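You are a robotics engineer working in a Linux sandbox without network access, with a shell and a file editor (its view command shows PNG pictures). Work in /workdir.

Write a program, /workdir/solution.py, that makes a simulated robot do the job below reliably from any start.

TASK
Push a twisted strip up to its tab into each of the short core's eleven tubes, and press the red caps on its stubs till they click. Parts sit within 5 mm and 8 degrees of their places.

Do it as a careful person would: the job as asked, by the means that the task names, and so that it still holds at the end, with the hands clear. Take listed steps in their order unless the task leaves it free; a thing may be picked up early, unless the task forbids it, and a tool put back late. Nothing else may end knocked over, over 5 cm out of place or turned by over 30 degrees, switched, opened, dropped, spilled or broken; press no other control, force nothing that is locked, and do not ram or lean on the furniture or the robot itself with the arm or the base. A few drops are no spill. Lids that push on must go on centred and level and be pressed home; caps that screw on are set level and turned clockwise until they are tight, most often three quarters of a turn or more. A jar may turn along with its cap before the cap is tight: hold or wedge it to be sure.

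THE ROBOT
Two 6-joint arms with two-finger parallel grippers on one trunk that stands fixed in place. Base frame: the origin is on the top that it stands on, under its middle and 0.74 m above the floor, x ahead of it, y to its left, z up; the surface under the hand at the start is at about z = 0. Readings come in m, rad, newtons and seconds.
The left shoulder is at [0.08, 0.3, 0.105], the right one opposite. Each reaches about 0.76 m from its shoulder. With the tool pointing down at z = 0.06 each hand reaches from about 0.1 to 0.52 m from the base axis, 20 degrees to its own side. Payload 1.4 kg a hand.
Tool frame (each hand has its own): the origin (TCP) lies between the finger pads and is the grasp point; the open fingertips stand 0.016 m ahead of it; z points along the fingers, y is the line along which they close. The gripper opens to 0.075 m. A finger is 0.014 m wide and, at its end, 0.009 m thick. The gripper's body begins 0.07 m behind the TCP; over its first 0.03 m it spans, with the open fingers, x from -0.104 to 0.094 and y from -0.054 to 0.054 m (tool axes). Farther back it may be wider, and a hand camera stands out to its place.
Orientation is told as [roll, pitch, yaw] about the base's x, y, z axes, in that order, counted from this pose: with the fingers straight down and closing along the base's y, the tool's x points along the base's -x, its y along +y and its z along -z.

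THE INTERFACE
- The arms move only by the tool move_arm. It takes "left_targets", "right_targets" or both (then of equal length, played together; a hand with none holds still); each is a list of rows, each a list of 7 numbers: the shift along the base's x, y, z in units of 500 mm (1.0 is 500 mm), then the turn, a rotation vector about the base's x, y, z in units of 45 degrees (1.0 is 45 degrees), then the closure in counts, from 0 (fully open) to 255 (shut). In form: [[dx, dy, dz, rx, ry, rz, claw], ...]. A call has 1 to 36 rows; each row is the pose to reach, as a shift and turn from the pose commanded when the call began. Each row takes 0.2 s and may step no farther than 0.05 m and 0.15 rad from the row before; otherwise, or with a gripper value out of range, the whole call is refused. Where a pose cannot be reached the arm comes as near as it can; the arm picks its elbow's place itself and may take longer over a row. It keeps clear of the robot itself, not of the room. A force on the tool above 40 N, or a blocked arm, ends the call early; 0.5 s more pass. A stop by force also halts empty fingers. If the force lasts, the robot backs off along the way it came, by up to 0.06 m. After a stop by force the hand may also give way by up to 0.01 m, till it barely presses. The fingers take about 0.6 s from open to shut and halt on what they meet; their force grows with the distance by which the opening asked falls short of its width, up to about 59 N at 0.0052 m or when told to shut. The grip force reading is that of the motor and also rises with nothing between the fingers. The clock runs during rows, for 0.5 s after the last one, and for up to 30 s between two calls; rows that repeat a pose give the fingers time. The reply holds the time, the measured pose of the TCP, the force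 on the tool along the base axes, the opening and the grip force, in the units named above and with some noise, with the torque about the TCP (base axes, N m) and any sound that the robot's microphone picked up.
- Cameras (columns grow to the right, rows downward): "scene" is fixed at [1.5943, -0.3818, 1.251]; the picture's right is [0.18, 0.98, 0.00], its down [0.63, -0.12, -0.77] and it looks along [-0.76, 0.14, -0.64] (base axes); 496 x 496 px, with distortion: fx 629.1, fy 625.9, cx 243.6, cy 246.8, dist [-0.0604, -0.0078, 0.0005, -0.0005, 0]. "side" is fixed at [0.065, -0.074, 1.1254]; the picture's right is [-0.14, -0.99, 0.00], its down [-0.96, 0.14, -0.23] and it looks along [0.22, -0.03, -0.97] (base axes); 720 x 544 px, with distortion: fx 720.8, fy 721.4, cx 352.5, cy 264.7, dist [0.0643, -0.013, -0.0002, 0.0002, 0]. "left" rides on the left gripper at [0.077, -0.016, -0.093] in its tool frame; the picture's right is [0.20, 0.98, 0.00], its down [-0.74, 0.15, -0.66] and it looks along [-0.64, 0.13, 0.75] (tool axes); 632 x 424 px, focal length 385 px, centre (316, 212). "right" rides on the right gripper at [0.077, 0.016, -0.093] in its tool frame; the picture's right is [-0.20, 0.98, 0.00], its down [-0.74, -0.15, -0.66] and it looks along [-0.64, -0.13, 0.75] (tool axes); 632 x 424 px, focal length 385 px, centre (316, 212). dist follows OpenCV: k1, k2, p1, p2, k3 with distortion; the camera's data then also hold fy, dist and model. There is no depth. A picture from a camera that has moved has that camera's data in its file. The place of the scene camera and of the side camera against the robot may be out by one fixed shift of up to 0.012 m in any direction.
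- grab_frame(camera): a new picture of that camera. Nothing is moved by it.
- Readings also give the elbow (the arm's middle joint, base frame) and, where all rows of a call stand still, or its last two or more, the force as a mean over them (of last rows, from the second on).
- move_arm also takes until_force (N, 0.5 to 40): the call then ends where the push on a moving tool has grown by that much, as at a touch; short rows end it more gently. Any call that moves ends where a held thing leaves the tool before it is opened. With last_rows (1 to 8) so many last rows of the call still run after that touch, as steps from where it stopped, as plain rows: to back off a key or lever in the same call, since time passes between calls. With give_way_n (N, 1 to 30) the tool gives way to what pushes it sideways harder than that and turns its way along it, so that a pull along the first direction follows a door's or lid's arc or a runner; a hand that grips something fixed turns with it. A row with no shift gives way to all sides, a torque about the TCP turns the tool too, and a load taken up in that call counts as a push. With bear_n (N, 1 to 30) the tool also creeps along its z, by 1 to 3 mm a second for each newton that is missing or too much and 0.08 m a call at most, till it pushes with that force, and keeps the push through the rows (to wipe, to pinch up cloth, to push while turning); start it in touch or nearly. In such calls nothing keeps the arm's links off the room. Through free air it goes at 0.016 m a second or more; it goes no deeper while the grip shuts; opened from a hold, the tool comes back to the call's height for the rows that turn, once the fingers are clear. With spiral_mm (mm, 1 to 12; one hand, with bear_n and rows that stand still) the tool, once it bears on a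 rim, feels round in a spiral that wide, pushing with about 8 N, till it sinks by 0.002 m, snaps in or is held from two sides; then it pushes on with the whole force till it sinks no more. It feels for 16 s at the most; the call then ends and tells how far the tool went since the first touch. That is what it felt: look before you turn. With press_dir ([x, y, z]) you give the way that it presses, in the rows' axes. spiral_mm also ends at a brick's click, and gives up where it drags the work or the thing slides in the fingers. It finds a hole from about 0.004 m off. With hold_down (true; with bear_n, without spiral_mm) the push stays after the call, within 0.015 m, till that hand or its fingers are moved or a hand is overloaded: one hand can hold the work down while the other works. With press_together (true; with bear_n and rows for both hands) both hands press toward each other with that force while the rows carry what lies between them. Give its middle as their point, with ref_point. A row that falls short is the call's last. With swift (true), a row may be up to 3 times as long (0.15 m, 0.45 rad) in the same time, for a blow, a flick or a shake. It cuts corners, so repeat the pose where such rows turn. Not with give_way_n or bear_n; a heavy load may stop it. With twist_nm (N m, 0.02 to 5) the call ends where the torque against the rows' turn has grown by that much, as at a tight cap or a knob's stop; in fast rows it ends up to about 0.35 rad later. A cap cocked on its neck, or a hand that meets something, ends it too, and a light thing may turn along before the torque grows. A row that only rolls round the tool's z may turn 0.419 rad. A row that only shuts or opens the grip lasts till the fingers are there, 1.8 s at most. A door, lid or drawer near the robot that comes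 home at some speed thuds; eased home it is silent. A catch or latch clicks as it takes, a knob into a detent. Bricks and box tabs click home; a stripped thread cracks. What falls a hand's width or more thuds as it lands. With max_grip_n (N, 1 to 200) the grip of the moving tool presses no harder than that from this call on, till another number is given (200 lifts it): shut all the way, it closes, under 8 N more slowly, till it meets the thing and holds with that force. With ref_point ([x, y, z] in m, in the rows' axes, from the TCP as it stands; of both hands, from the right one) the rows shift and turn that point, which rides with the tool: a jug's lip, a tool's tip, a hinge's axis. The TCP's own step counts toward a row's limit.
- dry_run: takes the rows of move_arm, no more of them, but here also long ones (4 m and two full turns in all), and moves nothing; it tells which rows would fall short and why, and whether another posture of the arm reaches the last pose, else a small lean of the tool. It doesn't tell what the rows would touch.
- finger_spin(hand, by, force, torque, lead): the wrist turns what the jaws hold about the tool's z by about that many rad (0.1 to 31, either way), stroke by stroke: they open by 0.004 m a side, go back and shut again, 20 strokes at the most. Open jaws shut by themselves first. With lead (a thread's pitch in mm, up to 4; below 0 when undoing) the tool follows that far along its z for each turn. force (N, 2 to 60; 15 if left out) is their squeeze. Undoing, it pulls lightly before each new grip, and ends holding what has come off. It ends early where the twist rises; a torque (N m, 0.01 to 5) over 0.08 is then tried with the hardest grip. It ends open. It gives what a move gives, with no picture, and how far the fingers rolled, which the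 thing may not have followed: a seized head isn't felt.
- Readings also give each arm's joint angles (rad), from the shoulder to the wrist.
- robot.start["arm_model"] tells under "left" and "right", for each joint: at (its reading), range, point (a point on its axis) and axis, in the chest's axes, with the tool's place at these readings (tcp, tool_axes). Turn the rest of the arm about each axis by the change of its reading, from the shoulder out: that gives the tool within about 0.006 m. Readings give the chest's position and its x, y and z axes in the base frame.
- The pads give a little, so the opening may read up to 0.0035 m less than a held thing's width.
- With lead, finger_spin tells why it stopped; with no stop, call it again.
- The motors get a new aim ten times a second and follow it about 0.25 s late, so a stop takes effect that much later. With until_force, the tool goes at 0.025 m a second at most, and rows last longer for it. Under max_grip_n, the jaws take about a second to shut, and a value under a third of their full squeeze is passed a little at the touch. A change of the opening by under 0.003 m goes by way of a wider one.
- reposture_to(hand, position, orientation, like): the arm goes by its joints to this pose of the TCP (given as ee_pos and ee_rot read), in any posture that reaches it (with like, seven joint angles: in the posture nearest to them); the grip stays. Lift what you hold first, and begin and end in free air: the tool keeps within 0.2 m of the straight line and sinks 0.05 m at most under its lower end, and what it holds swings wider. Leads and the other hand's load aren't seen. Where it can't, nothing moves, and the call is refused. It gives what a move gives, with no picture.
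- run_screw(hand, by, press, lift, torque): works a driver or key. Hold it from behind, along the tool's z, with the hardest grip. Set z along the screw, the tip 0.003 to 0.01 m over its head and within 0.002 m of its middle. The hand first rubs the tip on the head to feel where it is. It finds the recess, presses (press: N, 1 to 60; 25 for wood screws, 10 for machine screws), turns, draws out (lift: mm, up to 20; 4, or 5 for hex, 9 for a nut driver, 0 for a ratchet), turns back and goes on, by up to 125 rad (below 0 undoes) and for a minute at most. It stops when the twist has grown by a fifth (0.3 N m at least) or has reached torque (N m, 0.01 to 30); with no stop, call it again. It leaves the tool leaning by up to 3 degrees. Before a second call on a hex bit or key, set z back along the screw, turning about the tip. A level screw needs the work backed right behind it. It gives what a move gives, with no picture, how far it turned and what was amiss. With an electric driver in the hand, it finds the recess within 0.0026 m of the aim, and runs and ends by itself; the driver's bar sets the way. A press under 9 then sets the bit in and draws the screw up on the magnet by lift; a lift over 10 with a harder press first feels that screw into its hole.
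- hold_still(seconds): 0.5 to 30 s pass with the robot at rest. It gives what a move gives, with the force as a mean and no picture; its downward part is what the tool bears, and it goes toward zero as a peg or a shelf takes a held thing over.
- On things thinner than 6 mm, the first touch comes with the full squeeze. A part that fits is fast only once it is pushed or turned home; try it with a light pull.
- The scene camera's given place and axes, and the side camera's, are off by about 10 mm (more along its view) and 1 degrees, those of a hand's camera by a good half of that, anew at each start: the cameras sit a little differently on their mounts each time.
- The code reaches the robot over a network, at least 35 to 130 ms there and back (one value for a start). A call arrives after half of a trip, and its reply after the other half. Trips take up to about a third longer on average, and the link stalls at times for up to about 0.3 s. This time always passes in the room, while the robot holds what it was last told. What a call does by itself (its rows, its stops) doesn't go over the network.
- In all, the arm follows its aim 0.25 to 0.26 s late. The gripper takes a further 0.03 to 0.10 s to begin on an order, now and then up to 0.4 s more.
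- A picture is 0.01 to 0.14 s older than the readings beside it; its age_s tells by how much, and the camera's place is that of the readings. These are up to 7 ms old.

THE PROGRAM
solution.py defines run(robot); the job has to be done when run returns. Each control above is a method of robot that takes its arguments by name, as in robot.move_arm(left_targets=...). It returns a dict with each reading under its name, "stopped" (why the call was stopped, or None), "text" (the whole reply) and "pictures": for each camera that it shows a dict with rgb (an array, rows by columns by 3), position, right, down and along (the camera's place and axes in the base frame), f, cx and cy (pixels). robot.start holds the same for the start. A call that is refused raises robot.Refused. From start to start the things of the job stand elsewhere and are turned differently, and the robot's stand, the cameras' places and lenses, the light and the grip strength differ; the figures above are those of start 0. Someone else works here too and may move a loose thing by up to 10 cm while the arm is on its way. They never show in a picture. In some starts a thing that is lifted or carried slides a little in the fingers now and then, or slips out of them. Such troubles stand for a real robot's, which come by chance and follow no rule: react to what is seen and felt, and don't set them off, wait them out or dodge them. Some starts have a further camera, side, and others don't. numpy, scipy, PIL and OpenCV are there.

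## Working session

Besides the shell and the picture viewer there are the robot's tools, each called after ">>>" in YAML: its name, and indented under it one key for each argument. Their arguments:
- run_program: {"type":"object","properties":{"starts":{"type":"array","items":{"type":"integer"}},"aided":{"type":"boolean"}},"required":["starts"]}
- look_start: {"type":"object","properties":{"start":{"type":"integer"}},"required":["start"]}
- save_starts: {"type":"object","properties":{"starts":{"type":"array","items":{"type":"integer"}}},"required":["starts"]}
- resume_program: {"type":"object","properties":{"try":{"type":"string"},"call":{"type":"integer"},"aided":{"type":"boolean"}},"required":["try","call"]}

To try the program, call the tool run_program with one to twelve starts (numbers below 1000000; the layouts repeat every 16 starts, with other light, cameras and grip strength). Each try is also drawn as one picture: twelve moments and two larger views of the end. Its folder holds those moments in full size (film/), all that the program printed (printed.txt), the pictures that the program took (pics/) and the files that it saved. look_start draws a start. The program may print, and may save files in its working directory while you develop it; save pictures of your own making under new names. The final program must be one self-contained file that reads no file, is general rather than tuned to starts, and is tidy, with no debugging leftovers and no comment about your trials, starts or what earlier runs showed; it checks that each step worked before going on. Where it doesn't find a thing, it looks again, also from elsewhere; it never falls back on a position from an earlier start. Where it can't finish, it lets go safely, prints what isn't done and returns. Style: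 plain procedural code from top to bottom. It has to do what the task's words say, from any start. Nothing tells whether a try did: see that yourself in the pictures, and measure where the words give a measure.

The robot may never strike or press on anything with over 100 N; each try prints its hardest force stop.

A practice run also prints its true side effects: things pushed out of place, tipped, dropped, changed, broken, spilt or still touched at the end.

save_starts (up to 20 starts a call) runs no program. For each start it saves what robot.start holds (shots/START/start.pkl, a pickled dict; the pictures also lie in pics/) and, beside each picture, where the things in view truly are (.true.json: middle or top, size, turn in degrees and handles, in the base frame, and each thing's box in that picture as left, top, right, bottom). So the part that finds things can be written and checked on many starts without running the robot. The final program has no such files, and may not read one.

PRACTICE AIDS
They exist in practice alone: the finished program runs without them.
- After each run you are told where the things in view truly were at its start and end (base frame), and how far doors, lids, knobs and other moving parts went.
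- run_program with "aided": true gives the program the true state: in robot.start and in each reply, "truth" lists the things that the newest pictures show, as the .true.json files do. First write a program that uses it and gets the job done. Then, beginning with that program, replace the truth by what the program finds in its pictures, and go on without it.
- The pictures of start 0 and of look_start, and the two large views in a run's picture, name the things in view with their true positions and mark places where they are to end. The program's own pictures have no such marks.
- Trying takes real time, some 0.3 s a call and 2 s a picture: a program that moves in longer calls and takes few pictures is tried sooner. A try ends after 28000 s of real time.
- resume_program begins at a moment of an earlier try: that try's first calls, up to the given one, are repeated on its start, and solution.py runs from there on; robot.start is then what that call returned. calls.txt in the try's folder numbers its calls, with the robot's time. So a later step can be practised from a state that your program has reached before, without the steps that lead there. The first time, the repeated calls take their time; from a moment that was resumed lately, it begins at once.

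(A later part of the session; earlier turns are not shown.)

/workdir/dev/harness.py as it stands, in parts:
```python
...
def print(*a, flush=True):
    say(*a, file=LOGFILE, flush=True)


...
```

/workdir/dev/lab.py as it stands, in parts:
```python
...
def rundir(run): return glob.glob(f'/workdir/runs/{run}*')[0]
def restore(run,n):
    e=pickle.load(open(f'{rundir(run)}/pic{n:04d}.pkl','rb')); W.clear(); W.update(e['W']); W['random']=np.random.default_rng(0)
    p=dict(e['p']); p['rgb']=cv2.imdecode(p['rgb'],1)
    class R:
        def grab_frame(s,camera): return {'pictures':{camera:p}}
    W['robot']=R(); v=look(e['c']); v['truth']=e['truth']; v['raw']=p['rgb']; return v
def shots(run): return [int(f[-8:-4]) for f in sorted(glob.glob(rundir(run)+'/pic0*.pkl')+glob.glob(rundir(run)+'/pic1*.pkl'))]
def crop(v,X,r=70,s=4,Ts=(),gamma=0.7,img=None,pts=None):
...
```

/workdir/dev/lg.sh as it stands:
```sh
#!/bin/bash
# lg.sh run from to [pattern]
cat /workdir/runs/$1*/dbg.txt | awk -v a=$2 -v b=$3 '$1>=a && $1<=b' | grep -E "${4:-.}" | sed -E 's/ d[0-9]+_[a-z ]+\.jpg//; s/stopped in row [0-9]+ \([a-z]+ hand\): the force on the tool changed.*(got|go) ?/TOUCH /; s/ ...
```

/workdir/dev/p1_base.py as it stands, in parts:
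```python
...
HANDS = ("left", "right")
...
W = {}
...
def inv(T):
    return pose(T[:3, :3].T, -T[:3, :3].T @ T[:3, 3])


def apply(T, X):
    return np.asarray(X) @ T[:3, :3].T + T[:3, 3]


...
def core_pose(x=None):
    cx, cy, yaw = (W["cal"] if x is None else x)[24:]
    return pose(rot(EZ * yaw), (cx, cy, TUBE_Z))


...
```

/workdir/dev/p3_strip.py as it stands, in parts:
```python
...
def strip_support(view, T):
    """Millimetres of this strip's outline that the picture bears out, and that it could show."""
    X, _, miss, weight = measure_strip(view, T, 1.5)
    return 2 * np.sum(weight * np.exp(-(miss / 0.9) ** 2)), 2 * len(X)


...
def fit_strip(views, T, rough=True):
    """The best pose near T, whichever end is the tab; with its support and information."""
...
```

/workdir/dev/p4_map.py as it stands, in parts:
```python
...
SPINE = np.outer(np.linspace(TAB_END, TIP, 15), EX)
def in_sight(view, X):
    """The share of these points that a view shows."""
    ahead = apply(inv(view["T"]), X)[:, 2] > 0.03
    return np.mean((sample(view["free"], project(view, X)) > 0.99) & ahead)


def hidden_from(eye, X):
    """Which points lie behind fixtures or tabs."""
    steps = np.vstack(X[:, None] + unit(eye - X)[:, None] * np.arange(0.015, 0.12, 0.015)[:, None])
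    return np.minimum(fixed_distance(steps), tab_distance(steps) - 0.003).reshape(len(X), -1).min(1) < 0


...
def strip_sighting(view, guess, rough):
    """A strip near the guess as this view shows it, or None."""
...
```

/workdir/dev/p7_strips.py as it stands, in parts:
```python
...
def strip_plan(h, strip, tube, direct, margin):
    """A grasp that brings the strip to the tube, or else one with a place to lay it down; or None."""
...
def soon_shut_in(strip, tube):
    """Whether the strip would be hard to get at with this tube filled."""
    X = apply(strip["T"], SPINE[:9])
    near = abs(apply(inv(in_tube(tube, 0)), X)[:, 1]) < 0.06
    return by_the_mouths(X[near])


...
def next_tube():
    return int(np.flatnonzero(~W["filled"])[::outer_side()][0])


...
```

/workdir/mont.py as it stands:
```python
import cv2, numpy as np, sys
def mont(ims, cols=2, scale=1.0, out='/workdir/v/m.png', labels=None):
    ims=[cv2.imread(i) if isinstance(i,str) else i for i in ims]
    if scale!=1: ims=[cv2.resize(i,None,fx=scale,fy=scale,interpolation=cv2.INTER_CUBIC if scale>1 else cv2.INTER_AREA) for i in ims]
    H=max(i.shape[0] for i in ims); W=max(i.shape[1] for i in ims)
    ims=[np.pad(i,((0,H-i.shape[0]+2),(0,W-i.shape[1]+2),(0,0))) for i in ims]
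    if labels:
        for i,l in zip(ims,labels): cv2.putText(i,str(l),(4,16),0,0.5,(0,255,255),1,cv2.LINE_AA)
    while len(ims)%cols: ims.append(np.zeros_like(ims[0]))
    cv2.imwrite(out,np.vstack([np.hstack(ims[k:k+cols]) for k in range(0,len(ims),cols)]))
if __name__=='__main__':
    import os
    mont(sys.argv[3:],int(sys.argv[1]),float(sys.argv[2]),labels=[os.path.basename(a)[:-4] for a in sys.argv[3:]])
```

```bash
cd /workdir/dev; W=150 ./lg.sh 043_start113 0 53 "strip|cap|found"; echo ...; W=150 ./lg.sh 043_start113 590 720 | head -70
```

```text
17 found [0.354,-0.109,-0.002] [-0.0,0.7,0.2,1.5,-0.1,-0.0] 
30 found [0.363,-0.104,0.017] [0.7,0.2,-0.2,-1.1,0.4,-3.2] 
52   strip [0.367,-0.391,0.03] 2.022 -6.593 241 True 
52   strip [0.371,-0.52,0.013] 114 86.52 186 False 
52   strip [0.37,-0.358,0.022] 0.3134 1.113 202 True 
52   strip [0.211,-0.345,0.01] 42.35 -1.699 211 False 
52   strip [0.216,-0.211,0.011] 142.2 1.146 218 False 
52   strip [0.347,-0.104,0.009] -83.24 45.79 288 True 
52   strip [0.221,-0.065,0.01] 13.31 2.416 236 True 
52   strip [0.321,0.167,0.028] 118.8 -52.63 224 False 
52   strip [0.273,0.277,0.029] 26.51 76.43 226 False 
52   strip [0.34,0.372,0.009] -168.1 83.37 230 True 
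52   strip [0.237,0.053,0.01] 20.31 47.18 185 True 
52   cap [0.236,-0.116,0.01] True 
52   cap [0.44,0.178,0.01] True 
...
599   strip [0.346,-0.106,0.009] -83.72 44.33 224 True 
599   cap [0.235,-0.116,0.01] True 
599   cap [0.442,0.18,0.01] True 
599 sim 1249.4 real 1119 cpu 310
599 chose 0 right [0.346,-0.106,0.009] -83.72 44.33 True 
601 close False 0 [0.346,-0.106,0.009] -83.72 44.33
604 scan True 226.1 [0.346,-0.105,0.009] -82.8 43.34
604 plan 0.0008064 (-0.063, 40, 15, -1, 0.001, 0.015, 3) True 
609   >> TOUCH 
609 down 9.065 [-0.361,-0.582,-0.358] [-5.3, -0.2, 6.9] 
610 sim 1298.8 real 1175 cpu 335
610 chose 0 right [0.346,-0.105,0.009] -82.8 43.34 True 
612 close False 0 [0.346,-0.105,0.009] -82.8 43.34
614 scan True 273.6 [0.347,-0.104,0.01] -82.35 46.1
614 plan 6.013e-05 None None 
614 sim 1319.4 real 1214 cpu 363
614 chose 0 left [0.347,-0.104,0.01] -82.35 46.1 False 
617 scan True 257.9 [0.348,-0.105,0.009] -83.54 46.19
617 plan -0.000184 None None 
617 sim 1357.1 real 1256 cpu 386
617 chose 0 right [0.348,-0.105,0.009] -83.54 46.19 True 
620 close False 0 [0.348,-0.105,0.009] -83.54 46.19
622 scan True 275 [0.348,-0.102,0.01] -83.23 47.31
622 plan -1.845e-05 None None 
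622 sim 1393.7 real 1302 cpu 416
645   strip [0.347,-0.103,0.011] -83.1 44.73 274 True 
645   cap [0.235,-0.115,0.01] True 
645   cap [0.446,0.182,0.01] True 
645 sim 1484.9 real 1396 cpu 459
645 chose 0 left [0.347,-0.103,0.011] -83.1 44.73 False 
647 scan True 264.8 [0.348,-0.105,0.011] -83.16 48.86
647 plan -5.034e-05 None None 
647 sim 1500.3 real 1432 cpu 479
647 chose 0 right [0.348,-0.105,0.011] -83.16 48.86 True 
650 close False 0 [0.348,-0.105,0.011] -83.16 48.86
652 scan True 205.9 [0.348,-0.103,0.011] -83.19 47.54
652 plan -0.0004037 None None 
652 sim 1542.7 real 1506 cpu 513
674   strip [0.348,-0.103,0.011] -83.19 47.54 206 True 
674   cap [0.235,-0.115,0.01] True 
674   cap [0.441,0.179,0.01] True 
674 sim 1638.6 real 1640 cpu 575
697   strip [0.347,-0.103,0.009] -83.22 45.93 251 True 
697   cap [0.235,-0.115,0.01] True 
697   cap [0.441,0.18,0.01] True 
697 sim 1729.6 real 1735 cpu 618
697 sim 1729.6 real 1735 cpu 618
699 tab True 0.9086 [0.5,-0.4,-1.5,-0.5,-0.0,-0.1] [(0.409, 0.043, 0)]
699 sim 1738.2 real 1741 cpu 619
702 tab True 0.8874 [0.4,-0.8,-1.5,3.9,-0.0,0.0] [(0.409, 0.043, 177)]
702 sim 1746.8 real 1746 cpu 621
704 tab True 0.9558 [0.1,0.2,-1.4,0.5,-0.0,-0.1] [(0.409, 0.043, 180)]
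704 sim 1749.2 real 1750 cpu 622
706 tab True 0.9243 [-0.0,0.0,-1.4,0.5,-0.0,-0.0] [(0.409, 0.043, 180)]
706 sim 1751.7 real 1753 cpu 623
708 tab True 0.903 [0.0,-1.2,-1.4,0.5,-0.0,-0.0] [(0.409, 0.043, 180)]
708 sim 1753.8 real 1756 cpu 625
710 tab True 0.8939 [0.0,-1.2,-1.4,0.6,-0.0,-0.0] [(0.409, 0.043, 180)]
710 sim 1756.3 real 1759 cpu 626
712 tab True 0.8405 [0.1,-1.3,-1.4,0.3,-0.0,0.0] [(0.409, 0.043, 0)]
712 sim 1758.5 real 1762 cpu 627
714 tab True 0.9271 [0.1,-1.1,-1.3,0.6,-0.0,-0.1] [(0.409, 0.043, 0)]
714 sim 1761.1 real 1765 cpu 629
716 tab True 0.8641 [0.3,-0.6,-1.4,0.2,-0.0,0.0] [(0.409, 0.043, 0)]
716 sim 1763.5 real 1769 cpu 630
718 tab True 0.8142 [0.5,-0.1,-1.5,-4.7,-0.0,0.0] [(0.409, 0.043, 6)]
718 sim 1765.8 real 1772 cpu 632
718 chose cap 0 left [0.441,0.18,0.01] False 
720 close True 0.8208 [0.442,0.179,0.01] -4.135e-05 0.1351
720 plan -0.00197 (20, 0, 0.046, 0.0) False 
```

```bash
cd /workdir/dev; cat lab.py; cat p3_strip.py | head -70
```

```text
import sys,pickle,glob,os,time; sys.path.insert(0,'/workdir'); sys.path.insert(0,'/workdir/dev')
from mont import mont
src=''.join(open(f).read() for f in sorted(glob.glob('/workdir/dev/p[0-9]*_*.py')))
exec(compile(src,'/tmp/all.py','exec')); open('/tmp/all.py','w').write(src)
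np.set_printoptions(precision=3,suppress=True,linewidth=200); SC=np.r_[[1000]*3,[57.3]*3]
def dbg(*a,show=None): print(*[x.round(3) if isinstance(x,np.ndarray) else round(x,4) if isinstance(x,float) else x for x in a])
def rundir(run): return glob.glob(f'/workdir/runs/{run}*')[0]
def restore(run,n):
    e=pickle.load(open(f'{rundir(run)}/pic{n:04d}.pkl','rb')); W.clear(); W.update(e['W']); W['random']=np.random.default_rng(0)
    p=dict(e['p']); p['rgb']=cv2.imdecode(p['rgb'],1)
    class R:
        def grab_frame(s,camera): return {'pictures':{camera:p}}
    W['robot']=R(); v=look(e['c']); v['truth']=e['truth']; v['raw']=p['rgb']; return v
def shots(run): return [int(f[-8:-4]) for f in sorted(glob.glob(rundir(run)+'/pic0*.pkl')+glob.glob(rundir(run)+'/pic1*.pkl'))]
def crop(v,X,r=70,s=4,Ts=(),gamma=0.7,img=None,pts=None):
    c=project(v,np.array(X,float)); M=np.array([[s,0,s*(r-c[0])],[0,s,s*(r-c[1])]])
    src=v['raw'][:,:,::-1] if img is None else np.dstack([np.clip(img,0,255)]*3)
    im=cv2.warpAffine((255*(src/255)**gamma).astype(np.uint8),M,(2*r*s,2*r*s),flags=cv2.INTER_CUBIC)
    for T in Ts:
        T,me=T if isinstance(T,tuple) else (T,measure_strip)
        P,n,miss,w=me(v,T,1.5)
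        for u,m,k in zip(project(v,P,T)@M[:,:2].T+M[:,2],miss,w): cv2.circle(im,tuple(np.round(u*8).astype(int).tolist()),9,(0,0,255) if k<0.3 or abs(m)>1 else (0,255,255),-1,cv2.LINE_AA,3)
    if pts is not None:
        for u in project(v,pts)@M[:,:2].T+M[:,2]: cv2.circle(im,tuple(np.round(u*8).astype(int).tolist()),9,(255,255,0),-1,cv2.LINE_AA,3)
    return im


# ---------------------------------------------------------------- strips
# A strip's frame lies in its middle, with x toward the tip and z across the tab.

TIP, TAB_END, SHOULDER, TWIST_START, HALF_TURN = 0.071, -0.071, -0.049, -0.045, 0.040
HALF_WIDTH, HALF_TAB, HALF_THICK, HALF_TAB_THICK = 0.009, 0.012, 0.0007, 0.001
TAPER_START, HALF_TIP = 0.063, 0.006


def twist(x):
    return np.pi * np.maximum(x - TWIST_START, 0) / HALF_TURN


def half_width(x):
    return np.where(x < SHOULDER, HALF_TAB, np.interp(x, (TAPER_START, TIP), (HALF_WIDTH, HALF_TIP)))


def strip_point(x, across):
    """The point at x along a strip and at -1 to 1 across it."""
    r = across * half_width(x)
    return np.stack([x + 0 * r, r * np.sin(twist(x)), r * np.cos(twist(x))], -1)


def strip_edges():
    """Points on a strip's rim: place, direction, the way out of the sheet, the sheet's normal."""
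    xs = np.r_[np.arange(-0.069, -0.050, 0.002), np.arange(-0.047, 0.0705, 0.002)]
    X, along, out = [], [], []
    for side in (1, -1):
        X.append(strip_point(xs, side))
        along.append(unit(strip_point(xs + 1e-4, side) - X[-1]))
        out.append(unit(X[-1] * (0, 1, 1)))
    for x, across, way in ((TAB_END, np.linspace(-0.85, 0.85, 11), -EX),
                           (SHOULDER - 1e-6, np.array([-0.88, 0.88]), EX),
                           (TIP, np.array([-0.5, 0, 0.5]), EX)):
        X.append(strip_point(np.full(len(across), x), across))
        along.append(0 * X[-1] + unit(strip_point(np.array(x), 1) * (0, 1, 1)))
        out.append(0 * X[-1] + way)
    X, along, out = np.vstack(X), np.vstack(along), np.vstack(out)
    return X, along, out, unit(np.cross(along, out))


STRIP_EDGES = strip_edges()
HATCHING = strip_point(np.linspace(TAB_END, TIP, 700), (-1.0) ** np.arange(700))
STRIP_FACE = np.vstack([strip_point(np.linspace(SHOULDER, TIP, 41), s) for s in (0.7, 0, -0.7)])
STRIP_SHAPE = np.vstack([strip_point(np.linspace(TAB_END, TIP, 27), s) for s in (1, 0, -1)])


def draw_strip(view, T, canvas):
    uv = np.round(np.clip(project(view, HATCHING, T), -999, 1999) * 8).astype(np.int32)
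    return cv2.polylines(canvas, [uv], False, 1, shift=3)


def add_colours(view):
    """Balance the colours on the green mat, and tell for each pixel how much bare metal it shows."""
    rgb = view["rgb"] + 1
    tint = np.log(rgb[..., ::2] / rgb[..., 1:2])
    green = (tint[..., 0] < -0.17) & (tint.sum(2) < -0.3) & (rgb[..., 1] > 35) & (view["free"] > 0)
    tints = W["tints"][view["hand"]]
    if green.sum() > 5000:
        tints.append(np.median(tint[green], 0))
    white = np.exp(np.median(tints, 0) + (0.33, 0.075)) if tints else (1, 1)
    r, g, b = rgb[..., 0] / np.float32(white[0]), rgb[..., 1], rgb[..., 2] / np.float32(white[1])
    metal = np.minimum.reduce([(r - 0.72 * g) / 0.28, (b - 0.78 * g) / 0.22, (g - 0.6 * r) / 0.4, g])
    view["metal"] = np.maximum(metal, 0)
    view["pure"] = view["metal"] / g
    view["red"] = np.clip((r - 1.4 * np.maximum(g, b)) / (r + 10), 0, 1)
    view["redness"], view["yellow"] = r - 1.5 * g + 0.5 * b, (r + g) / 2 - b
```

```bash
cd /workdir/runs/043_start113; ls | grep -E "^d06(0|1)" | tr '\n' ' '; ls film | head -20 | tr '\n' ' '; python /workdir/mont.py 2 0.6 d0601_close.jpg d0604_scan.jpg d0614_scan.jpg d0617_scan.jpg
```

```text
d0601_close.jpg d0604_scan.jpg d0612_close.jpg d0614_scan.jpg d0617_scan.jpg 00_0s.png 01_49s.png 02_121s.png 03_204s.png 04_287s.png 05_449s.png 06_625s.png 07_970s.png 08_1148s.png 09_1353s.png 10_1676s.png 11_1881s.png 
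```

View /workdir/v/m.png

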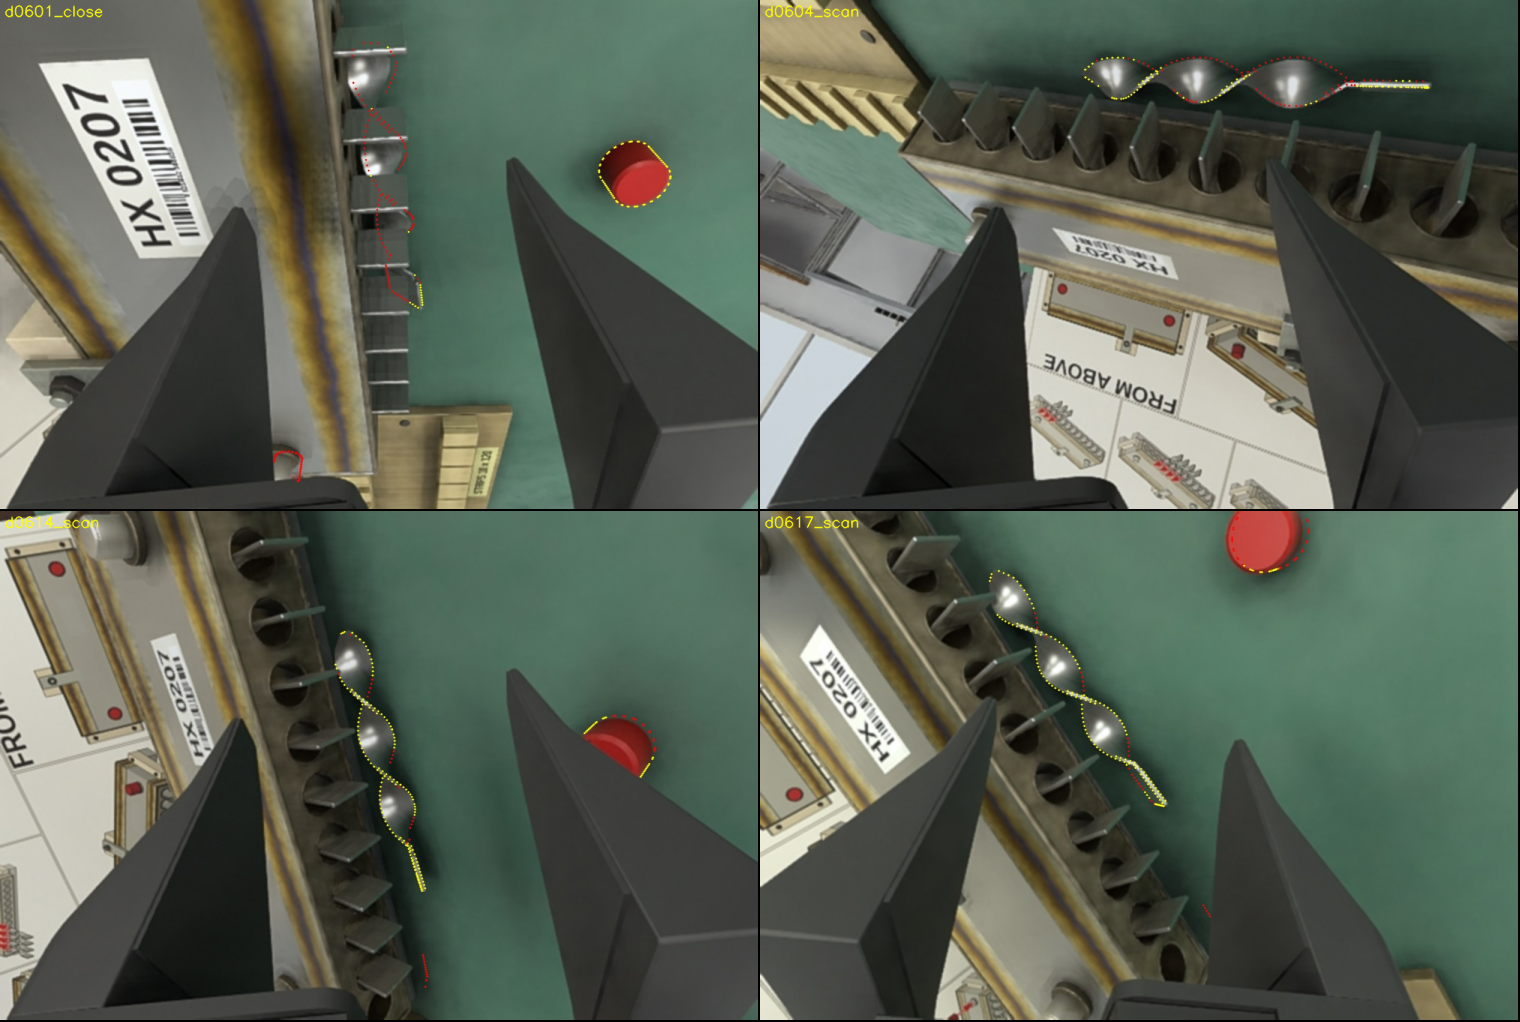

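```bash
cd /workdir/dev; ls ../runs/043_start113 | grep state | tr '\n' ' '; cat >> lab.py <<'E'
def load(run,n):
    W.clear(); W.update(pickle.load(open(f'{rundir(run)}/state{n:04d}.pkl','rb'))); W['random']=np.random.default_rng(0)
E
cat > /tmp/t1.py <<'E'
exec(open('/workdir/dev/lab.py').read())
for n in (52,100,159,263,340,418):
    load('043_start113',n)
    tube=next_tube()
    s=[s for s in W['strips'] if np.linalg.norm(s['T'][:2,3]-(0.346,-0.105))<0.02][0]
    print(n,tube,W['filled'].astype(int),s['T'][:3,3],s['fails'],soon_shut_in(s,tube),apply(inv(core_pose()),apply(s['T'],SPINE[[0,-1]])).round(3).tolist())
    for h in HANDS:
        for direct in (True,False):
            for m in (0.003,-0.002):
                t=time.time();g=strip_plan(h,s,tube,direct,m)
                if g: print('   ',h,direct,m,g['info'],round(time.time()-t,1))
E
python /tmp/t1.py
```

```text
state0052.pkl state0100.pkl state0127.pkl state0159.pkl state0220.pkl state0223.pkl state0263.pkl state0279.pkl state0282.pkl state0298.pkl state0340.pkl state0377.pkl state0418.pkl state0434.pkl state0480.pkl state0495.pkl state0510.pkl state0526.pkl state0542.pkl state0544.pkl state0577.pkl state0599.pkl state0610.pkl state0614.pkl state0617.pkl state0622.pkl state0645.pkl state0647.pkl state0652.pkl state0674.pkl state0697.pkl state0699.pkl state0702.pkl state0704.pkl state0706.pkl state0708.pkl state0710.pkl state0712.pkl state0714.pkl state0716.pkl state0718.pkl state0748.pkl state0775.pkl state0777.pkl state0780.pkl state0782.pkl state0784.pkl state0786.pkl state0788.pkl state0790.pkl state0792.pkl state0794.pkl state0797.pkl 52 10 [0 0 0 0 0 0 0 0 0 0 0] [ 0.347 -0.104  0.009] 0 False [[-0.022, 0.071, -0.036], [-0.008, -0.07, -0.036]]
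    left False -0.002 (-0.063, 32, 15, 1, 0.001, 0.02, 14) 1.0
    right False 0.003 (-0.063, 24, 5, -1, 0.001, 0.023, 22) 1.2
    right False -0.002 (-0.063, 40, 15, -1, 0.001, 0.016, 6) 1.4Traceback (most recent call last):
  File "/tmp/t1.py", line 5, in <module>
    s=[s for s in W['strips'] if np.linalg.norm(s['T'][:2,3]-(0.346,-0.105))<0.02][0]
      ~~~~~~~~~~~~~~~~~~~~~~~~~~~~~~~~~~~~~~~~~~~~~~~~~~~~~~~~~~~~~~~~~~~~~~~~~~~~^^^
IndexError: list index out of range
```

```bash
cd /workdir/dev; cat p4_map.py; sed -n 70,226p p3_strip.py
```

```text
# ---------------------------------------------------------------- caps
# A cap's frame lies in its middle, with z up.

CAP_HEIGHT, HOLLOW = 0.019, 0.04
RING = np.c_[np.cos(np.arange(72) * 5 * DEG), np.sin(np.arange(72) * 5 * DEG), np.zeros(72)]
CAP_RIMS = np.vstack([r * RING + z * EZ for r, z in ((0.012, -0.0095), (0.012, 0.0083), (0.0108, 0.0095))])
CAP_SHAPE = np.vstack([r * RING[::6] + z * EZ
                       for r, z in ((0.012, -0.0095), (0.012, 0), (0.012, 0.0095), (0.006, 0.0095))])


def measure_cap(view, T, reach):
    hull = cv2.convexHull(project(view, CAP_RIMS, T).astype(np.float32), returnPoints=False)[:, 0]
    starts, sides = CAP_RIMS[hull], CAP_RIMS[np.roll(hull, 1)] - CAP_RIMS[hull]
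    lengths = np.linalg.norm(sides, axis=1)
    way = np.arange(0, lengths.sum(), 0.0015)
    k = np.searchsorted(np.cumsum(lengths), way)
    X = starts[k] + unit(sides[k]) * (way - (np.cumsum(lengths) - lengths)[k])[:, None]
    uv, n = edge_normals(view, T, X, unit(sides[k]), unit(X))
    mirroring = (X[:, 2] > 0.009) & (0 < unit(apply(inv(T), view["T"][:3, 3]))[2] < 0.45)
    use = (sample(view["free"], uv - 5 * n) > 0.99) & ~mirroring
    miss, strength = find_edges(-view["redness"], uv[use], n[use], reach)
    return X[use], n[use], miss, np.clip((strength - 2) / 8, 0, 1)


def sight_stub(view, stub):
    """Set a close view's pose by a stub's chamfers and flanks."""
    T = core_pose() @ pose(p=(*STUBS[stub], -TUBE_Z))
    eye = unit(apply(inv(T), view["T"][:3, 3]) * (1, 1, 0))
    near, side = RING[RING @ eye > -0.2], np.cross(EZ, eye)
    flanks = [s * 0.0093 * side + z * EZ for s in (1, -1) for z in np.linspace(0.072, 0.083, 12)]
    X = np.vstack([0.0125 * near + 0.0707 * EZ, 0.0083 * near + 0.0852 * EZ, flanks])
    along = np.vstack([np.cross(EZ, near)] * 2 + [np.tile(EZ, (len(flanks), 1))])
    uv, n = edge_normals(view, T, X, along, X)
    clear = view["free"] * (1 - cv2.dilate((view["red"] > 0.1).astype(np.uint8), np.ones((7, 7))))
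    shifts = np.array(list(itertools.product(np.arange(-14, 14.1, 0.5), repeat=2)))
    spots = uv + shifts[:, None]
    inner, middle, outer = (sample(view["grey"], spots + s * n) for s in (-2, 0, 2))
    signal = np.where(along[:, 2] > 0, abs(inner - outer) / 2, middle - np.maximum(inner, outer))
    score = np.mean(np.sqrt(np.clip(signal, 0, 16)) * sample(clear, spots), 1)
    best = np.argmax(score * np.exp(-0.5 * np.sum(shifts ** 2, 1) / 15 ** 2))
    depth = apply(inv(view["T"]) @ T, X)[:, 2].mean()
    if score[best] > 1:
        view["T"] = nudge(view["T"], np.r_[-shifts[best] * depth / view["f"], 0, 0, 0, 0])
    W["dbg"] = shifts[best], np.sort(score[np.linalg.norm(shifts - shifts[best], axis=1) > 4])[-1], score[best]  #DBG


def fit_cap(views, T, shift, rise, turn=0.7):
    cov = np.diag(np.array([shift, shift, rise, turn * DEG, 0.7 * DEG, 0.01 * DEG]) ** 2)
    T, _, agree = fit_outline(views, T, measure_cap, cov, (12, 9, 7, 5, 4, 3, 2, 2))
    return T, agree


def fit_lying_cap(view, spot):
    guesses = (pose(rot(EZ * yaw) @ rot(EY * 90 * DEG), spot + 0.0025 * EZ) for yaw in np.arange(0, 180, 30) * DEG)
    return max((fit_cap([view], T, 0.005, 0.005, 15) for T in guesses), key=lambda fit: fit[1])


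def unevenness(view, T):
    """How much the shade varies over a cap's top, beyond a slope. The closed end is even, the hollow one is not."""
    disc = np.vstack([r * RING[::3] for r in (0.002, 0.005, 0.008)])
    shade = np.log(sample(view["rgb"][..., 0], project(view, disc + EZ * CAP_HEIGHT / 2, T)) + 10)
    plane = np.c_[disc[:, :2], np.ones(len(disc))]
    return np.std(shade - plane @ np.linalg.lstsq(plane, shade, rcond=None)[0])


def red_spots(view):
    """Where red patches of a cap's size lie, on the mat or loose on the core.

    A long patch gives two spots if two caps side by side fit it.
    """
    _, labels, stats, middles = cv2.connectedComponentsWithStats((view["red"] > 0.15).astype(np.uint8))
    eye, spots = view["T"][:3, 3], []
    for k in np.flatnonzero(np.bincount(labels[view["red"] > 0.3]) > 15):
        spot = on_plane(view, middles[k], CORE_TOP + CAP_HEIGHT / 2)
        if in_core(spot[None])[0]:
            loose = np.linalg.norm(apply(inv(core_pose()), spot)[:2] - STUBS, axis=1).min() > 0.02
        else:
            spot = on_plane(view, middles[k], CAP_HEIGHT / 2)
            loose = on_mat(spot)
        area = stats[k, 4] * (apply(inv(view["T"]), spot)[2] / view["f"]) ** 2
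        if not loose or not 0.00015 < area < 0.002:
            continue
        X = unit(on_plane(view, np.argwhere(labels == k)[:, ::-1], spot[2]) - eye) * np.linalg.norm(spot - eye)
        way = np.linalg.svd(X - X.mean(0), full_matrices=False)[2][0]
        length = np.ptp(X @ way)
        pair = on_plane(view, project(view, spot + np.outer((-0.5, 0.5), way) * (length - 0.026)), spot[2])
        if length > 0.036 and min(fit_cap([view], pose(p=p), 0.005, 0.005)[1] for p in pair) > 0.45:
            spots += list(pair)
        elif area < 0.0012:
            spots.append(spot)
    return spots


# ---------------------------------------------------------------- the map of loose parts

SPINE = np.outer(np.linspace(TAB_END, TIP, 15), EX)


def in_sight(view, X):
    """The share of these points that a view shows."""
    ahead = apply(inv(view["T"]), X)[:, 2] > 0.03
    return np.mean((sample(view["free"], project(view, X)) > 0.99) & ahead)


def hidden_from(eye, X):
    """Which points lie behind fixtures or tabs."""
    steps = np.vstack(X[:, None] + unit(eye - X)[:, None] * np.arange(0.015, 0.12, 0.015)[:, None])
    return np.minimum(fixed_distance(steps), tab_distance(steps) - 0.003).reshape(len(X), -1).min(1) < 0


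def overlap(A, B):
    """The share of strip A that lies along strip B."""
    X = apply(inv(B) @ A, SPINE)
    return np.mean((np.hypot(X[:, 1], X[:, 2]) < 0.008) & (abs(X[:, 0]) < TIP + 0.005))


def same_strip(view, A, B):
    flat = [pose(T[:3, :3], on_plane(view, project(view, T[:3, 3]), 0.01)) for T in (A, B)]
    return max(overlap(A, B), overlap(*flat)) > 0.3 and abs(A[:3, 0] @ B[:3, 0]) > 0.95


def grounded(view, T, heights):
    """A part set down on what must bear it, given the heights at which it may seem to float.

    Half of the least is put down to its distance from the eye, half to the arm, which will err alike.
    """
    height = min(heights, key=abs)
    height = height if abs(height) < 0.008 else 0.0
    ray = (T - view["T"])[:3, 3]
    return {"T": shifted(T, -height / 2 * (EZ + ray / min(ray[2], -0.05))), "lift": height / 2, "fails": 0}


def strip_sighting(view, guess, rough):
    """A strip near the guess as this view shows it, or None."""
    support, T, _ = fit_strip([view], guess, rough)
    possible = strip_support(view, T)[1]
    heights = apply(T, SPINE)[:, 2]
    if support < max(110, 0.5 * possible) or not -0.005 < heights.min() < 0.05 or not on_mat(T[:3, 3]):
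        return None
    whole = in_sight(view, apply(T, SPINE * 1.06)) == 1
    X, (x, y, _) = apply(T, STRIP_SHAPE), apply(inv(core_pose()), T[:3, 3])
    floats = [np.minimum(fixed_distance(X), X[:, 2]).min()]
    if abs(x) < 0.015 and 0.2 < abs(y) < 0.4 and T[:3, 0] @ core_pose()[:3, 0] > 0.99:
        floats = [T[2, 3] - RACKED_Z] + floats * int(T[2, 3] > 0.036)
    return dict(grounded(view, T, floats), support=support, whole=whole and support > 0.62 * possible)


def merge(view, parts, found, shape, same):
    """Bring a list of parts up to date with a view's sightings; what it should show and doesn't is dropped."""
    rest, kept = list(parts), []
    for seen in found:
        twins = sorted((p for p in rest if same(p["T"], seen["T"])), key=lambda p: -p["fails"])
        rest = [p for p in rest if not any(p is t for t in twins)]
        if twins and (seen["whole"] or not twins[0]["whole"] and seen["support"] > twins[0]["support"]):
            twins[0].update(seen, fails=twins[0]["fails"])
        kept.append(twins[0] if twins else seen)
    parts[:] = kept + [p for p in rest if in_sight(view, apply(p["T"], shape)) < 0.9
                       or hidden_from(view["T"][:3, 3], apply(p["T"], shape)).mean() > 0.2]


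def map_strips(view):
    found, skip = [], np.zeros(view["grey"].shape, np.uint8)

    def consider(guess, rough):
        seen = strip_sighting(view, guess, rough)
        twins = [s for s in found if seen and same_strip(view, seen["T"], s["T"])]
        if seen and all(seen["support"] > s["support"] for s in twins):
            found[:] = [s for s in found if not any(s is t for t in twins)] + [seen]
            if seen["whole"]:
                draw_strip(view, seen["T"], skip)

    for known in W["strips"]:
        if in_sight(view, apply(known["T"], SPINE)) > 0.6:
            consider(known["T"], True)
    for guess in strip_guesses(view, cv2.dilate(skip, np.ones((5, 5))) > 0):
        if not any(s["whole"] and same_strip(view, guess, s["T"]) for s in found):
            consider(guess, True)
    merge(view, W["strips"], found, SPINE, lambda A, B: same_strip(view, A, B))


def map_caps(view):
    found = []
    for spot in red_spots(view):
        T, agree = fit_cap([view], pose(p=spot), 0.005, 0.005)
        whole = in_sight(view, apply(T, CAP_RIMS)) == 1 and unevenness(view, T) < HOLLOW
        whole = whole and (agree > 0.72 or agree > max(0.6, fit_lying_cap(view, spot)[1]))
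        T = T if whole else pose(p=spot)
        X = apply(T, CAP_SHAPE)
        floats = [np.minimum(fixed_distance(X), X[:, 2]).min()]
        found.append(dict(grounded(view, T, floats), support=agree + 0.01, whole=whole))
    merge(view, W["caps"], found, CAP_SHAPE, lambda A, B: np.linalg.norm((A - B)[:2, 3]) < 0.017)

def measure_strip(view, T, reach):
    X, along, out, normal = STRIP_EDGES
    eye = unit(apply(inv(T), view["T"][:3, 3]) - X)
    thick = np.where(X[:, :1] < SHOULDER, HALF_TAB_THICK, HALF_THICK)
    X = np.vstack([X + thick * normal, X - thick * normal])
    along, out, eye = np.tile(along, (2, 1)), np.tile(out, (2, 1)), np.tile(eye, (2, 1))
    normal = np.vstack([normal, -normal])
    rim_seen, face_seen = np.sum(out * eye, 1), np.sum(normal * eye, 1)
    uv, n = edge_normals(view, T, X, along, out + normal)
    covered = sample(draw_strip(view, T, np.zeros(view["grey"].shape, np.uint8)), uv + 1.8 * n) > 0
    outline = (rim_seen > 0) != (face_seen > 0)
    use = (outline & ~covered | (rim_seen > 0.8)) & (sample(view["free"], uv) > 0.99) & ~in_core(apply(T, X))
    miss, strength = find_edges(-view["metal"], uv[use], n[use], reach)
    return X[use], n[use], miss, np.clip((strength - 3) / 12, 0, 1)


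def strip_support(view, T):
    """Millimetres of this strip's outline that the picture bears out, and that it could show."""
    X, _, miss, weight = measure_strip(view, T, 1.5)
    return 2 * np.sum(weight * np.exp(-(miss / 0.9) ** 2)), 2 * len(X)


def strip_guesses(view, skip):
    """Likely poses, from blobs of metal that line up like a strip's lobes."""
    pure = np.where(view["free"] > 0, np.where(skip, 0, np.clip(2.5 * view["pure"] - 1, -1, 1)), 0)
    pure = pure.astype(np.float32)
    lobe = 0.007 * view["f"] / view["T"][2, 3]
    bright = np.clip(view["metal"] / (np.median(view["grey"]) + 10), 0, 1) * (pure > 0)
    blobs = cv2.GaussianBlur(bright, (0, 0), 0.45 * lobe) - cv2.GaussianBlur(bright, (0, 0), 1.6 * lobe)
    peaks = (blobs == cv2.dilate(blobs, np.ones((int(2 * lobe) | 1,) * 2))) & (blobs > 0.12)
    rows, cols = np.nonzero(peaks)
    order = np.argsort(-blobs[rows, cols])[:40]
    yaw, roll = (g.ravel() for g in np.meshgrid(np.arange(72) * 5 * DEG, np.arange(6) * 30 * DEG))
    xs = np.arange(-0.068, 0.069, 0.004)
    guesses = []
    for uv in np.c_[cols, rows][order]:
        best = []
        for z in (0.009, 0.028):
            spot = on_plane(view, uv, z)
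            if not on_mat(spot):
                continue
            axis = np.c_[np.cos(yaw), np.sin(yaw), 0 * yaw]
            side = unit(np.cross(view["T"][:3, 3] - spot, axis))
            tab = np.cos(roll)[:, None] * np.cross(axis, side) + np.sin(roll)[:, None] * side
            R = np.stack([axis, np.cross(tab, axis), tab], 2)
            lobe_x = wrap(TWIST_START + HALF_TURN * (0.5 - roll / np.pi) - 0.01, HALF_TURN) + 0.01
            middle = spot - lobe_x[:, None] * axis
            spine = middle[:, None] + xs[:, None] * axis[:, None]
            rim = np.einsum("hij,xj->hxi", R, strip_point(xs, 1))
            wide = abs(np.einsum("hxi,hi->hx", rim, side))[..., None]
            margin = (wide + 0.0035) * side[:, None]
            inside = sum(sample(pure, project(view, spine + s * rim)) for s in (-0.5, 0.5))
            outside = sum(sample(pure, project(view, spine + s * margin)) for s in (-1, 1))
            score = np.sum((inside + 0.6) * (0.15 + wide[..., 0] / 0.009) - 0.5 * (outside + 2), 1) / len(xs)
            best += [(score[k], pose(R[k], middle[k])) for k in np.argsort(-score)[:1]]
        if best and max(b[0] for b in best) > 0.05:
            guesses.append(max(best, key=lambda b: b[0]))
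    return [g[1] for g in sorted(guesses, key=lambda g: -g[0])]


def spread(T, along, across, up, roll, tilt, yaw):
    """A strip's covariance from spreads (m, degrees) that are told as for a strip lying level."""
    side = unit(np.cross(EZ, T[:3, 0]))
    R = np.kron(np.eye(2), T[:3, :3].T @ np.c_[T[:3, 0], side, np.cross(T[:3, 0], side)])
    return R @ np.diag(np.array([along, across, up, roll * DEG, tilt * DEG, yaw * DEG]) ** 2) @ R.T


def look_alikes(T):
    """Poses that put the lobes in the same places: slid along the screw, and end for end."""
    flipped = nudge(T, (0, 0, 0, 0, 0, np.pi))
    flipped = nudge(flipped, (0, 0, 0, -2 * twist(0.0), 0, 0))
    return [nudge(S, (d, 0, 0, -np.pi * d / HALF_TURN, 0, 0))
            for S, shifts in ((T, (-0.04, -0.02, -0.01, 0.01, 0.02, 0.04)), (flipped, np.arange(-0.02, 0.061, 0.01)))
            for d in shifts]


def fit_strip(views, T, rough=True):
    """The best pose near T, whichever end is the tab; with its support and information."""
    def fitted(S, reaches):
        S, info, _ = fit_outline(views, S, measure_strip, spread(S, 0.004, 0.004, 0.006, 20, 5, 5), reaches)
        return sum(strip_support(v, S)[0] for v in views), S, info

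    best = fitted(T, (7, 5, 4, 3, 2, 1.5) if rough else (4, 3, 2, 1.5))
    for _ in range(2):
        rivals = sorted(look_alikes(best[1]), key=lambda S: -sum(strip_support(v, S)[0] for v in views))
        rival = max((fitted(S, (4, 3, 2, 1.5)) for S in rivals[:3]), key=lambda r: r[0])
        if rival[0] <= best[0] + 2:
            break
        best = rival
    return best


def on_mat(p):
    x, y, _ = apply(inv(core_pose()), p)
    return -0.34 < x < 0.22 and abs(y) < 0.61 and not (-0.002 < x < 0.2 and abs(y) < 0.175)


def in_core(X):
    Y = apply(inv(core_pose()), X)
    return (Y[:, 0] > -0.002) & (Y[:, 0] < 0.13) & (abs(Y[:, 1]) < 0.16)


def measure_tab(view, T, reach):
    """Edges of a tab in a tube. Its faces mirror the room, so any change of colour counts."""
    eye = apply(inv(T), view["T"][:3, 3]) - (TAB_END, 0, 0)
    X, along = tab_edges(np.sign(eye[1]))
    uv, n = edge_normals(view, T, X, along, unit(X - X.mean(0)))
    use = sample(view["free"], uv) > 0.99
    miss, strength = find_edges(view["rgb"], uv[use], n[use], reach)
    return X[use], n[use], miss, np.clip((strength - 2) / 5, 0, 1)


def tab_edges(near):
    """Points and directions on a tab's top and rear edges, and on the lower one of its near side."""
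    xs, zs = np.linspace(TAB_END + 0.001, SHOULDER - 0.002, 12), np.linspace(-0.9, 0.9, 12) * HALF_TAB
    lines = [(np.c_[xs, 0 * xs + y, 0 * xs + z], EX) for y, z in ((1, 1), (-1, 1), (near, -1))]
    lines += [(np.c_[0 * zs + TAB_END, 0 * zs + y, zs / HALF_TAB], EZ) for y in (1, -1)]
    lines += [(np.array([(TAB_END, y, z) for y in (-0.4, 0, 0.4) for z in (1, -1)]), EY)]
    X = np.vstack([p for p, _ in lines]) * (1, HALF_TAB_THICK, HALF_TAB)
    return X, np.vstack([0 * p + d for p, d in lines])


def tab_guesses(view, tube):
    """Poses of a strip in a tube whose edges match contrasts: for each roll the best, and the best near home."""
    gx, gy = (cv2.Sobel(view["rgb"], -1, *d, scale=1 / 8) * view["free"][..., None] for d in ((1, 0), (0, 1)))
    contrast = np.dstack([np.sum(a * b, 2) for a, b in ((gx, gx), (gx, 2 * gy), (gy, gy))])
    home, (rim, way, _, normal) = in_tube(tube, 0), STRIP_EDGES
    eye, neck = apply(inv(home), view["T"][:3, 3]), (rim[:, 0] > SHOULDER) & (rim[:, 0] < 0)
    shifts = np.array(list(itertools.product(np.arange(2, -48, -1), np.arange(-2, 2.1, 0.67), (-1.4,)))) / 1000
    guesses = []
    for roll in np.arange(-90, 90, 3) * DEG:
        R = rot(EX * roll)
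        X, along = tab_edges(np.sign(eye @ R[:, 1]))
        X = np.vstack([X] + [rim[neck] + s * HALF_THICK * normal[neck] for s in (1, -1)]) @ R.T
        n = edge_normals(view, home, X, np.vstack([along, way[neck], way[neck]]) @ R.T, EY + EZ)[1]
        Y = X + shifts[:, None]
        across = np.sum(sample(contrast, project(view, Y, home)) * (n[:, [0, 0, 1]] * n[:, [0, 1, 1]]), 2)
        outside = (Y[..., 0] < SHOULDER - 0.001) | (X[:, 0] < SHOULDER)
        score = np.sum((np.clip(across, 0, 144) ** 0.25 - 1.3) * outside, 1)
        for k in {score.argmax(), score[shifts[:, 0] > -0.006].argmax()}:
            guesses.append((score[k], np.r_[shifts[k], roll, 0, 0]))
    return [d for score, d in sorted(guesses, key=lambda g: -g[0])]


def find_tab(view, tube):
    """The pose of the strip in a tube, and the share of its tab's edges that the picture bears out."""
    cov = np.diag([0.001, 0.0006, 0.0004, 3 * DEG, 0.2 * DEG, 0.3 * DEG]) ** 2
    guesses, fits = tab_guesses(view, tube), []
    at_home = next(d for d in guesses if d[0] > -0.006 and abs(d[3]) < 13 * DEG)
    for d in guesses[:40] + [at_home]:
        if d is at_home or len(fits) < 3 and all(abs(d[0] - e[0]) > 0.008 or abs(d[3] - e[3]) > 0.5 for *_, e in fits):
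            T = fit_outline([view], nudge(in_tube(tube, 0), d), measure_tab, cov, (1.5, 1.5, 1.5))[0]
            _, _, miss, weight = measure_tab(view, T, 1.5)
            fits.append((T, np.sum(weight * (abs(miss) < 0.8)) / len(tab_edges(1)[0]), d))
    W["dbg"] = fits  #DBG
    return max(fits, key=lambda fit: fit[1] + 0.05 * (fit is fits[0]))[:2]
```

```bash
cd /workdir/dev; cat > /tmp/t1.py <<'E'
exec(open('/workdir/dev/lab.py').read())
run='043_start113'
prev=None
for n in shots(run):
    if 30<n<600:
        e=pickle.load(open(f'{rundir(run)}/pic{n:04d}.pkl','rb'))['W']
        has=any(np.linalg.norm(s['T'][:2,3]-(0.346,-0.105))<0.03 for s in e['strips'])
        if prev is None or has!=prev[1]: print(prev,n,has,len(e['strips']),e['filled'].sum())
        prev=(n,has)
E
python /tmp/t1.py
```

```text
None 32 False 0 0
(42, False) 44 True 6 0
(54, True) 66 False 9 0
(437, False) 448 True 2 8
```

```bash
cd /workdir/dev; cat > /tmp/t1.py <<'E'
exec(open('/workdir/dev/lab.py').read())
v=restore('043_start113',54)
s=[s for s in W['strips'] if np.linalg.norm(s['T'][:2,3]-(0.346,-0.105))<0.03][0]
X=apply(s['T'],SPINE)
print(v['T'][:3,3],in_sight(v,X),hidden_from(v['T'][:3,3],X).mean(),strip_sighting(v,s['T'],True),fit_strip([v],s['T'],True)[0],strip_support(v,s['T']))
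cv2.imwrite('/tmp/a.png',cv2.resize(v['raw'][:,:,::-1],None,fx=1.5,fy=1.5))
cv2.imwrite('/tmp/b.png',crop(v,s['T'][:3,3],80,4,[s['T']]))
mont(['/tmp/a.png','/tmp/b.png'],2,1) if 0 else None
E
python /tmp/t1.py; python /workdir/mont.py 2 0.8 /tmp/a.png /tmp/b.png
```

```text
[ 0.306 -0.3    0.181] 1.0 0.0 None 85.15709500426732 (np.float64(28.722614026131218), 156)
```

View /workdir/v/m.png

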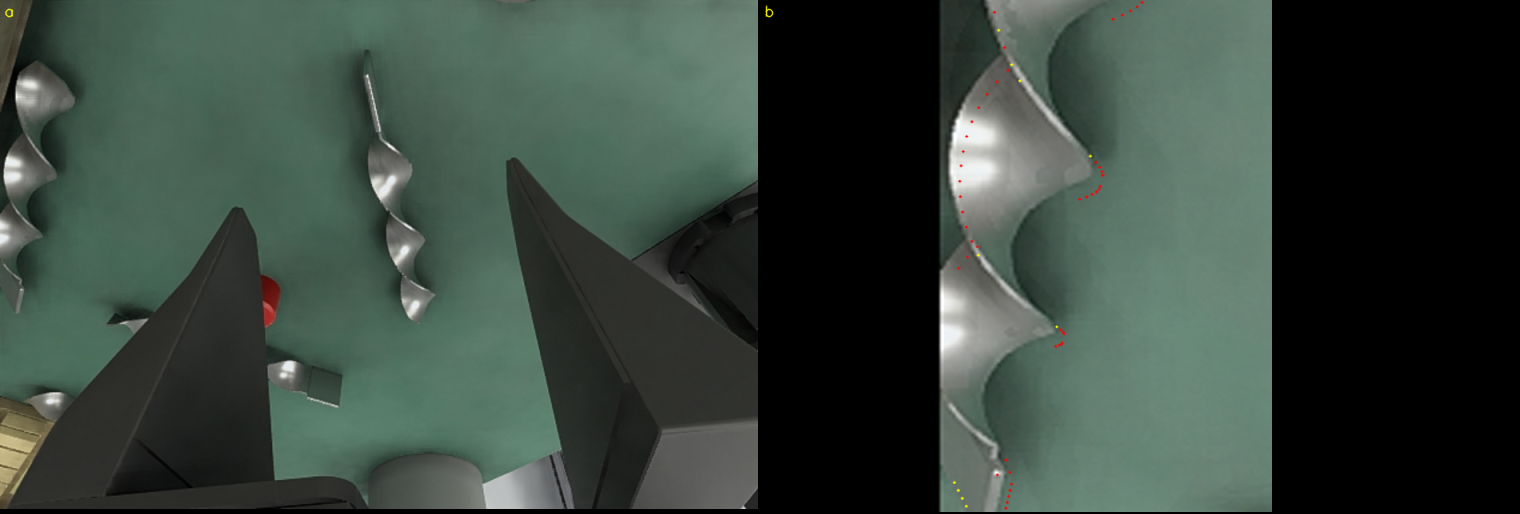

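```bash
cd /workdir/dev; W=150 ./lg.sh 043_start115 45 80; ls ../runs/043_start115 | grep -E "^d00[5-7]" | tr '\n' ' '; cat > /tmp/t1.py <<'E'
exec(open('/workdir/dev/lab.py').read())
run='043_start115'
last={}
for n in shots(run):
    e=pickle.load(open(f'{rundir(run)}/pic{n:04d}.pkl','rb'))
    t=[(x['name'][0],tuple(x['centre']),x.get('tilt')) for x in e['truth'] if 0.3<x['centre'][0]<0.37 and -0.2<x['centre'][1]<0 and x['centre'][2]<0.02]
    for k,c,tilt in t:
        if last.get(k)!=c: print(n,k,c,tilt); last[k]=c
E
python /tmp/t1.py
```

```text
46   >> head pan, tilt: [-0.063, 0.895]
48   >> head pan, tilt: [-0.063, 0.895]
50   >> head pan, tilt: [-0.063, 0.895]
51   strip [0.328,-0.484,0.011] -8.453 -0.0198 241 True 
51   strip [0.363,-0.274,0.03] -0.3156 1.718 255 True 
51   strip [0.326,-0.163,0.009] 91.28 -78.2 199 False 
51   strip [0.21,-0.321,0.014] 146 -4.788 227 False 
51   strip [0.224,-0.135,0.011] -62.6 1.242 248 False 
51   strip [0.364,0.165,0.03] -0.6182 5.177 278 True 
51   strip [0.263,0.007,0.011] -16.06 53.02 241 True 
51   strip [0.27,0.04,0.011] -3.113 88.18 185 False 
51   strip [0.291,0.261,0.029] -23.93 -72.05 197 True 
51   strip [0.194,0.169,0.01] -149.2 86.65 244 False 
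51   strip [0.348,0.416,0.01] -32.98 45.29 286 True 
51   cap [0.296,-0.222,0.01] True 
51   cap [0.345,-0.085,0.01] True 
51 sim 156.5 real 190 cpu 66
51 chose cap None right [0.345,-0.085,0.01] True 
52   >> head pan, tilt: [-0.063, 0.895]
53 close False 0 [0.345,-0.085,0.01] 2.641e-07 -0.00541
54   >> head pan, tilt: [-0.063, 0.895]
55 scan True 0.9289 [0.343,-0.085,0.01] 2.196e-05 0.01262
55 plan -0.001163 (-30, 150, 0.036, 0) True 
56   >> head pan, tilt: [-0.063, 0.895]
57   >> head pan, tilt: [-0.063, 0.895]
58   >> head pan, tilt: [-0.063, 0.895]
59   >> head pan, tilt: [-0.063, 0.895]
60   >> head pan, tilt: [-0.063, 0.895]
61   >> head pan, tilt: [-0.063, 0.895]
61 down 3.905 [-4.9,-0.3,-2.3] [-9.7, 5.2, 19.0] 
62   >> head pan, tilt: [-0.063, 0.895]
62 at grasp [-1.3,0.9,-3.8,-0.5,-1.7,0.2] 
63   >> head pan, tilt: [-0.063, 0.895]
63 shut 0.0001 42.5 False [-1.8,0.1,-3.3,-0.5,-2.1,0.3] 
64   >> head pan, tilt: [-0.063, 0.895]
65   >> head pan, tilt: [-0.063, 0.895]
65 sim 193.2 real 227 cpu 81
65 chose cap None right [0.343,-0.085,0.01] True 
66   >> head pan, tilt: [-0.063, 0.895]
67 close False 0 [0.343,-0.085,0.01] 2.196e-05 0.01262
68   >> head pan, tilt: [-0.063, 0.895]
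69 scan False 0 [0.343,-0.085,0.01] 2.196e-05 0.01262
70   >> head pan, tilt: [-0.063, 0.895]
72   >> head pan, tilt: [-0.063, 0.895]
74   >> head pan, tilt: [-0.063, 0.895]
76   >> head pan, tilt: [-0.063, 0.895]
78   >> head pan, tilt: [-0.063, 0.895]
79 sim 246.5 real 290 cpu 115
79 chose 10 right [0.328,-0.484,0.011] -8.453 -0.0198 False 
80   >> head pan, tilt: [-0.063, 0.895]
d0053_close.jpg d0055_scan.jpg d0067_close.jpg d0069_scan.jpg 5 t (0.322, -0.163, 0.009) 75
5 r (0.339, -0.087, 0.01) 0
67 t (0.354, -0.159, 0.009) 90
67 r (0.361, -0.053, 0.01) 0
```

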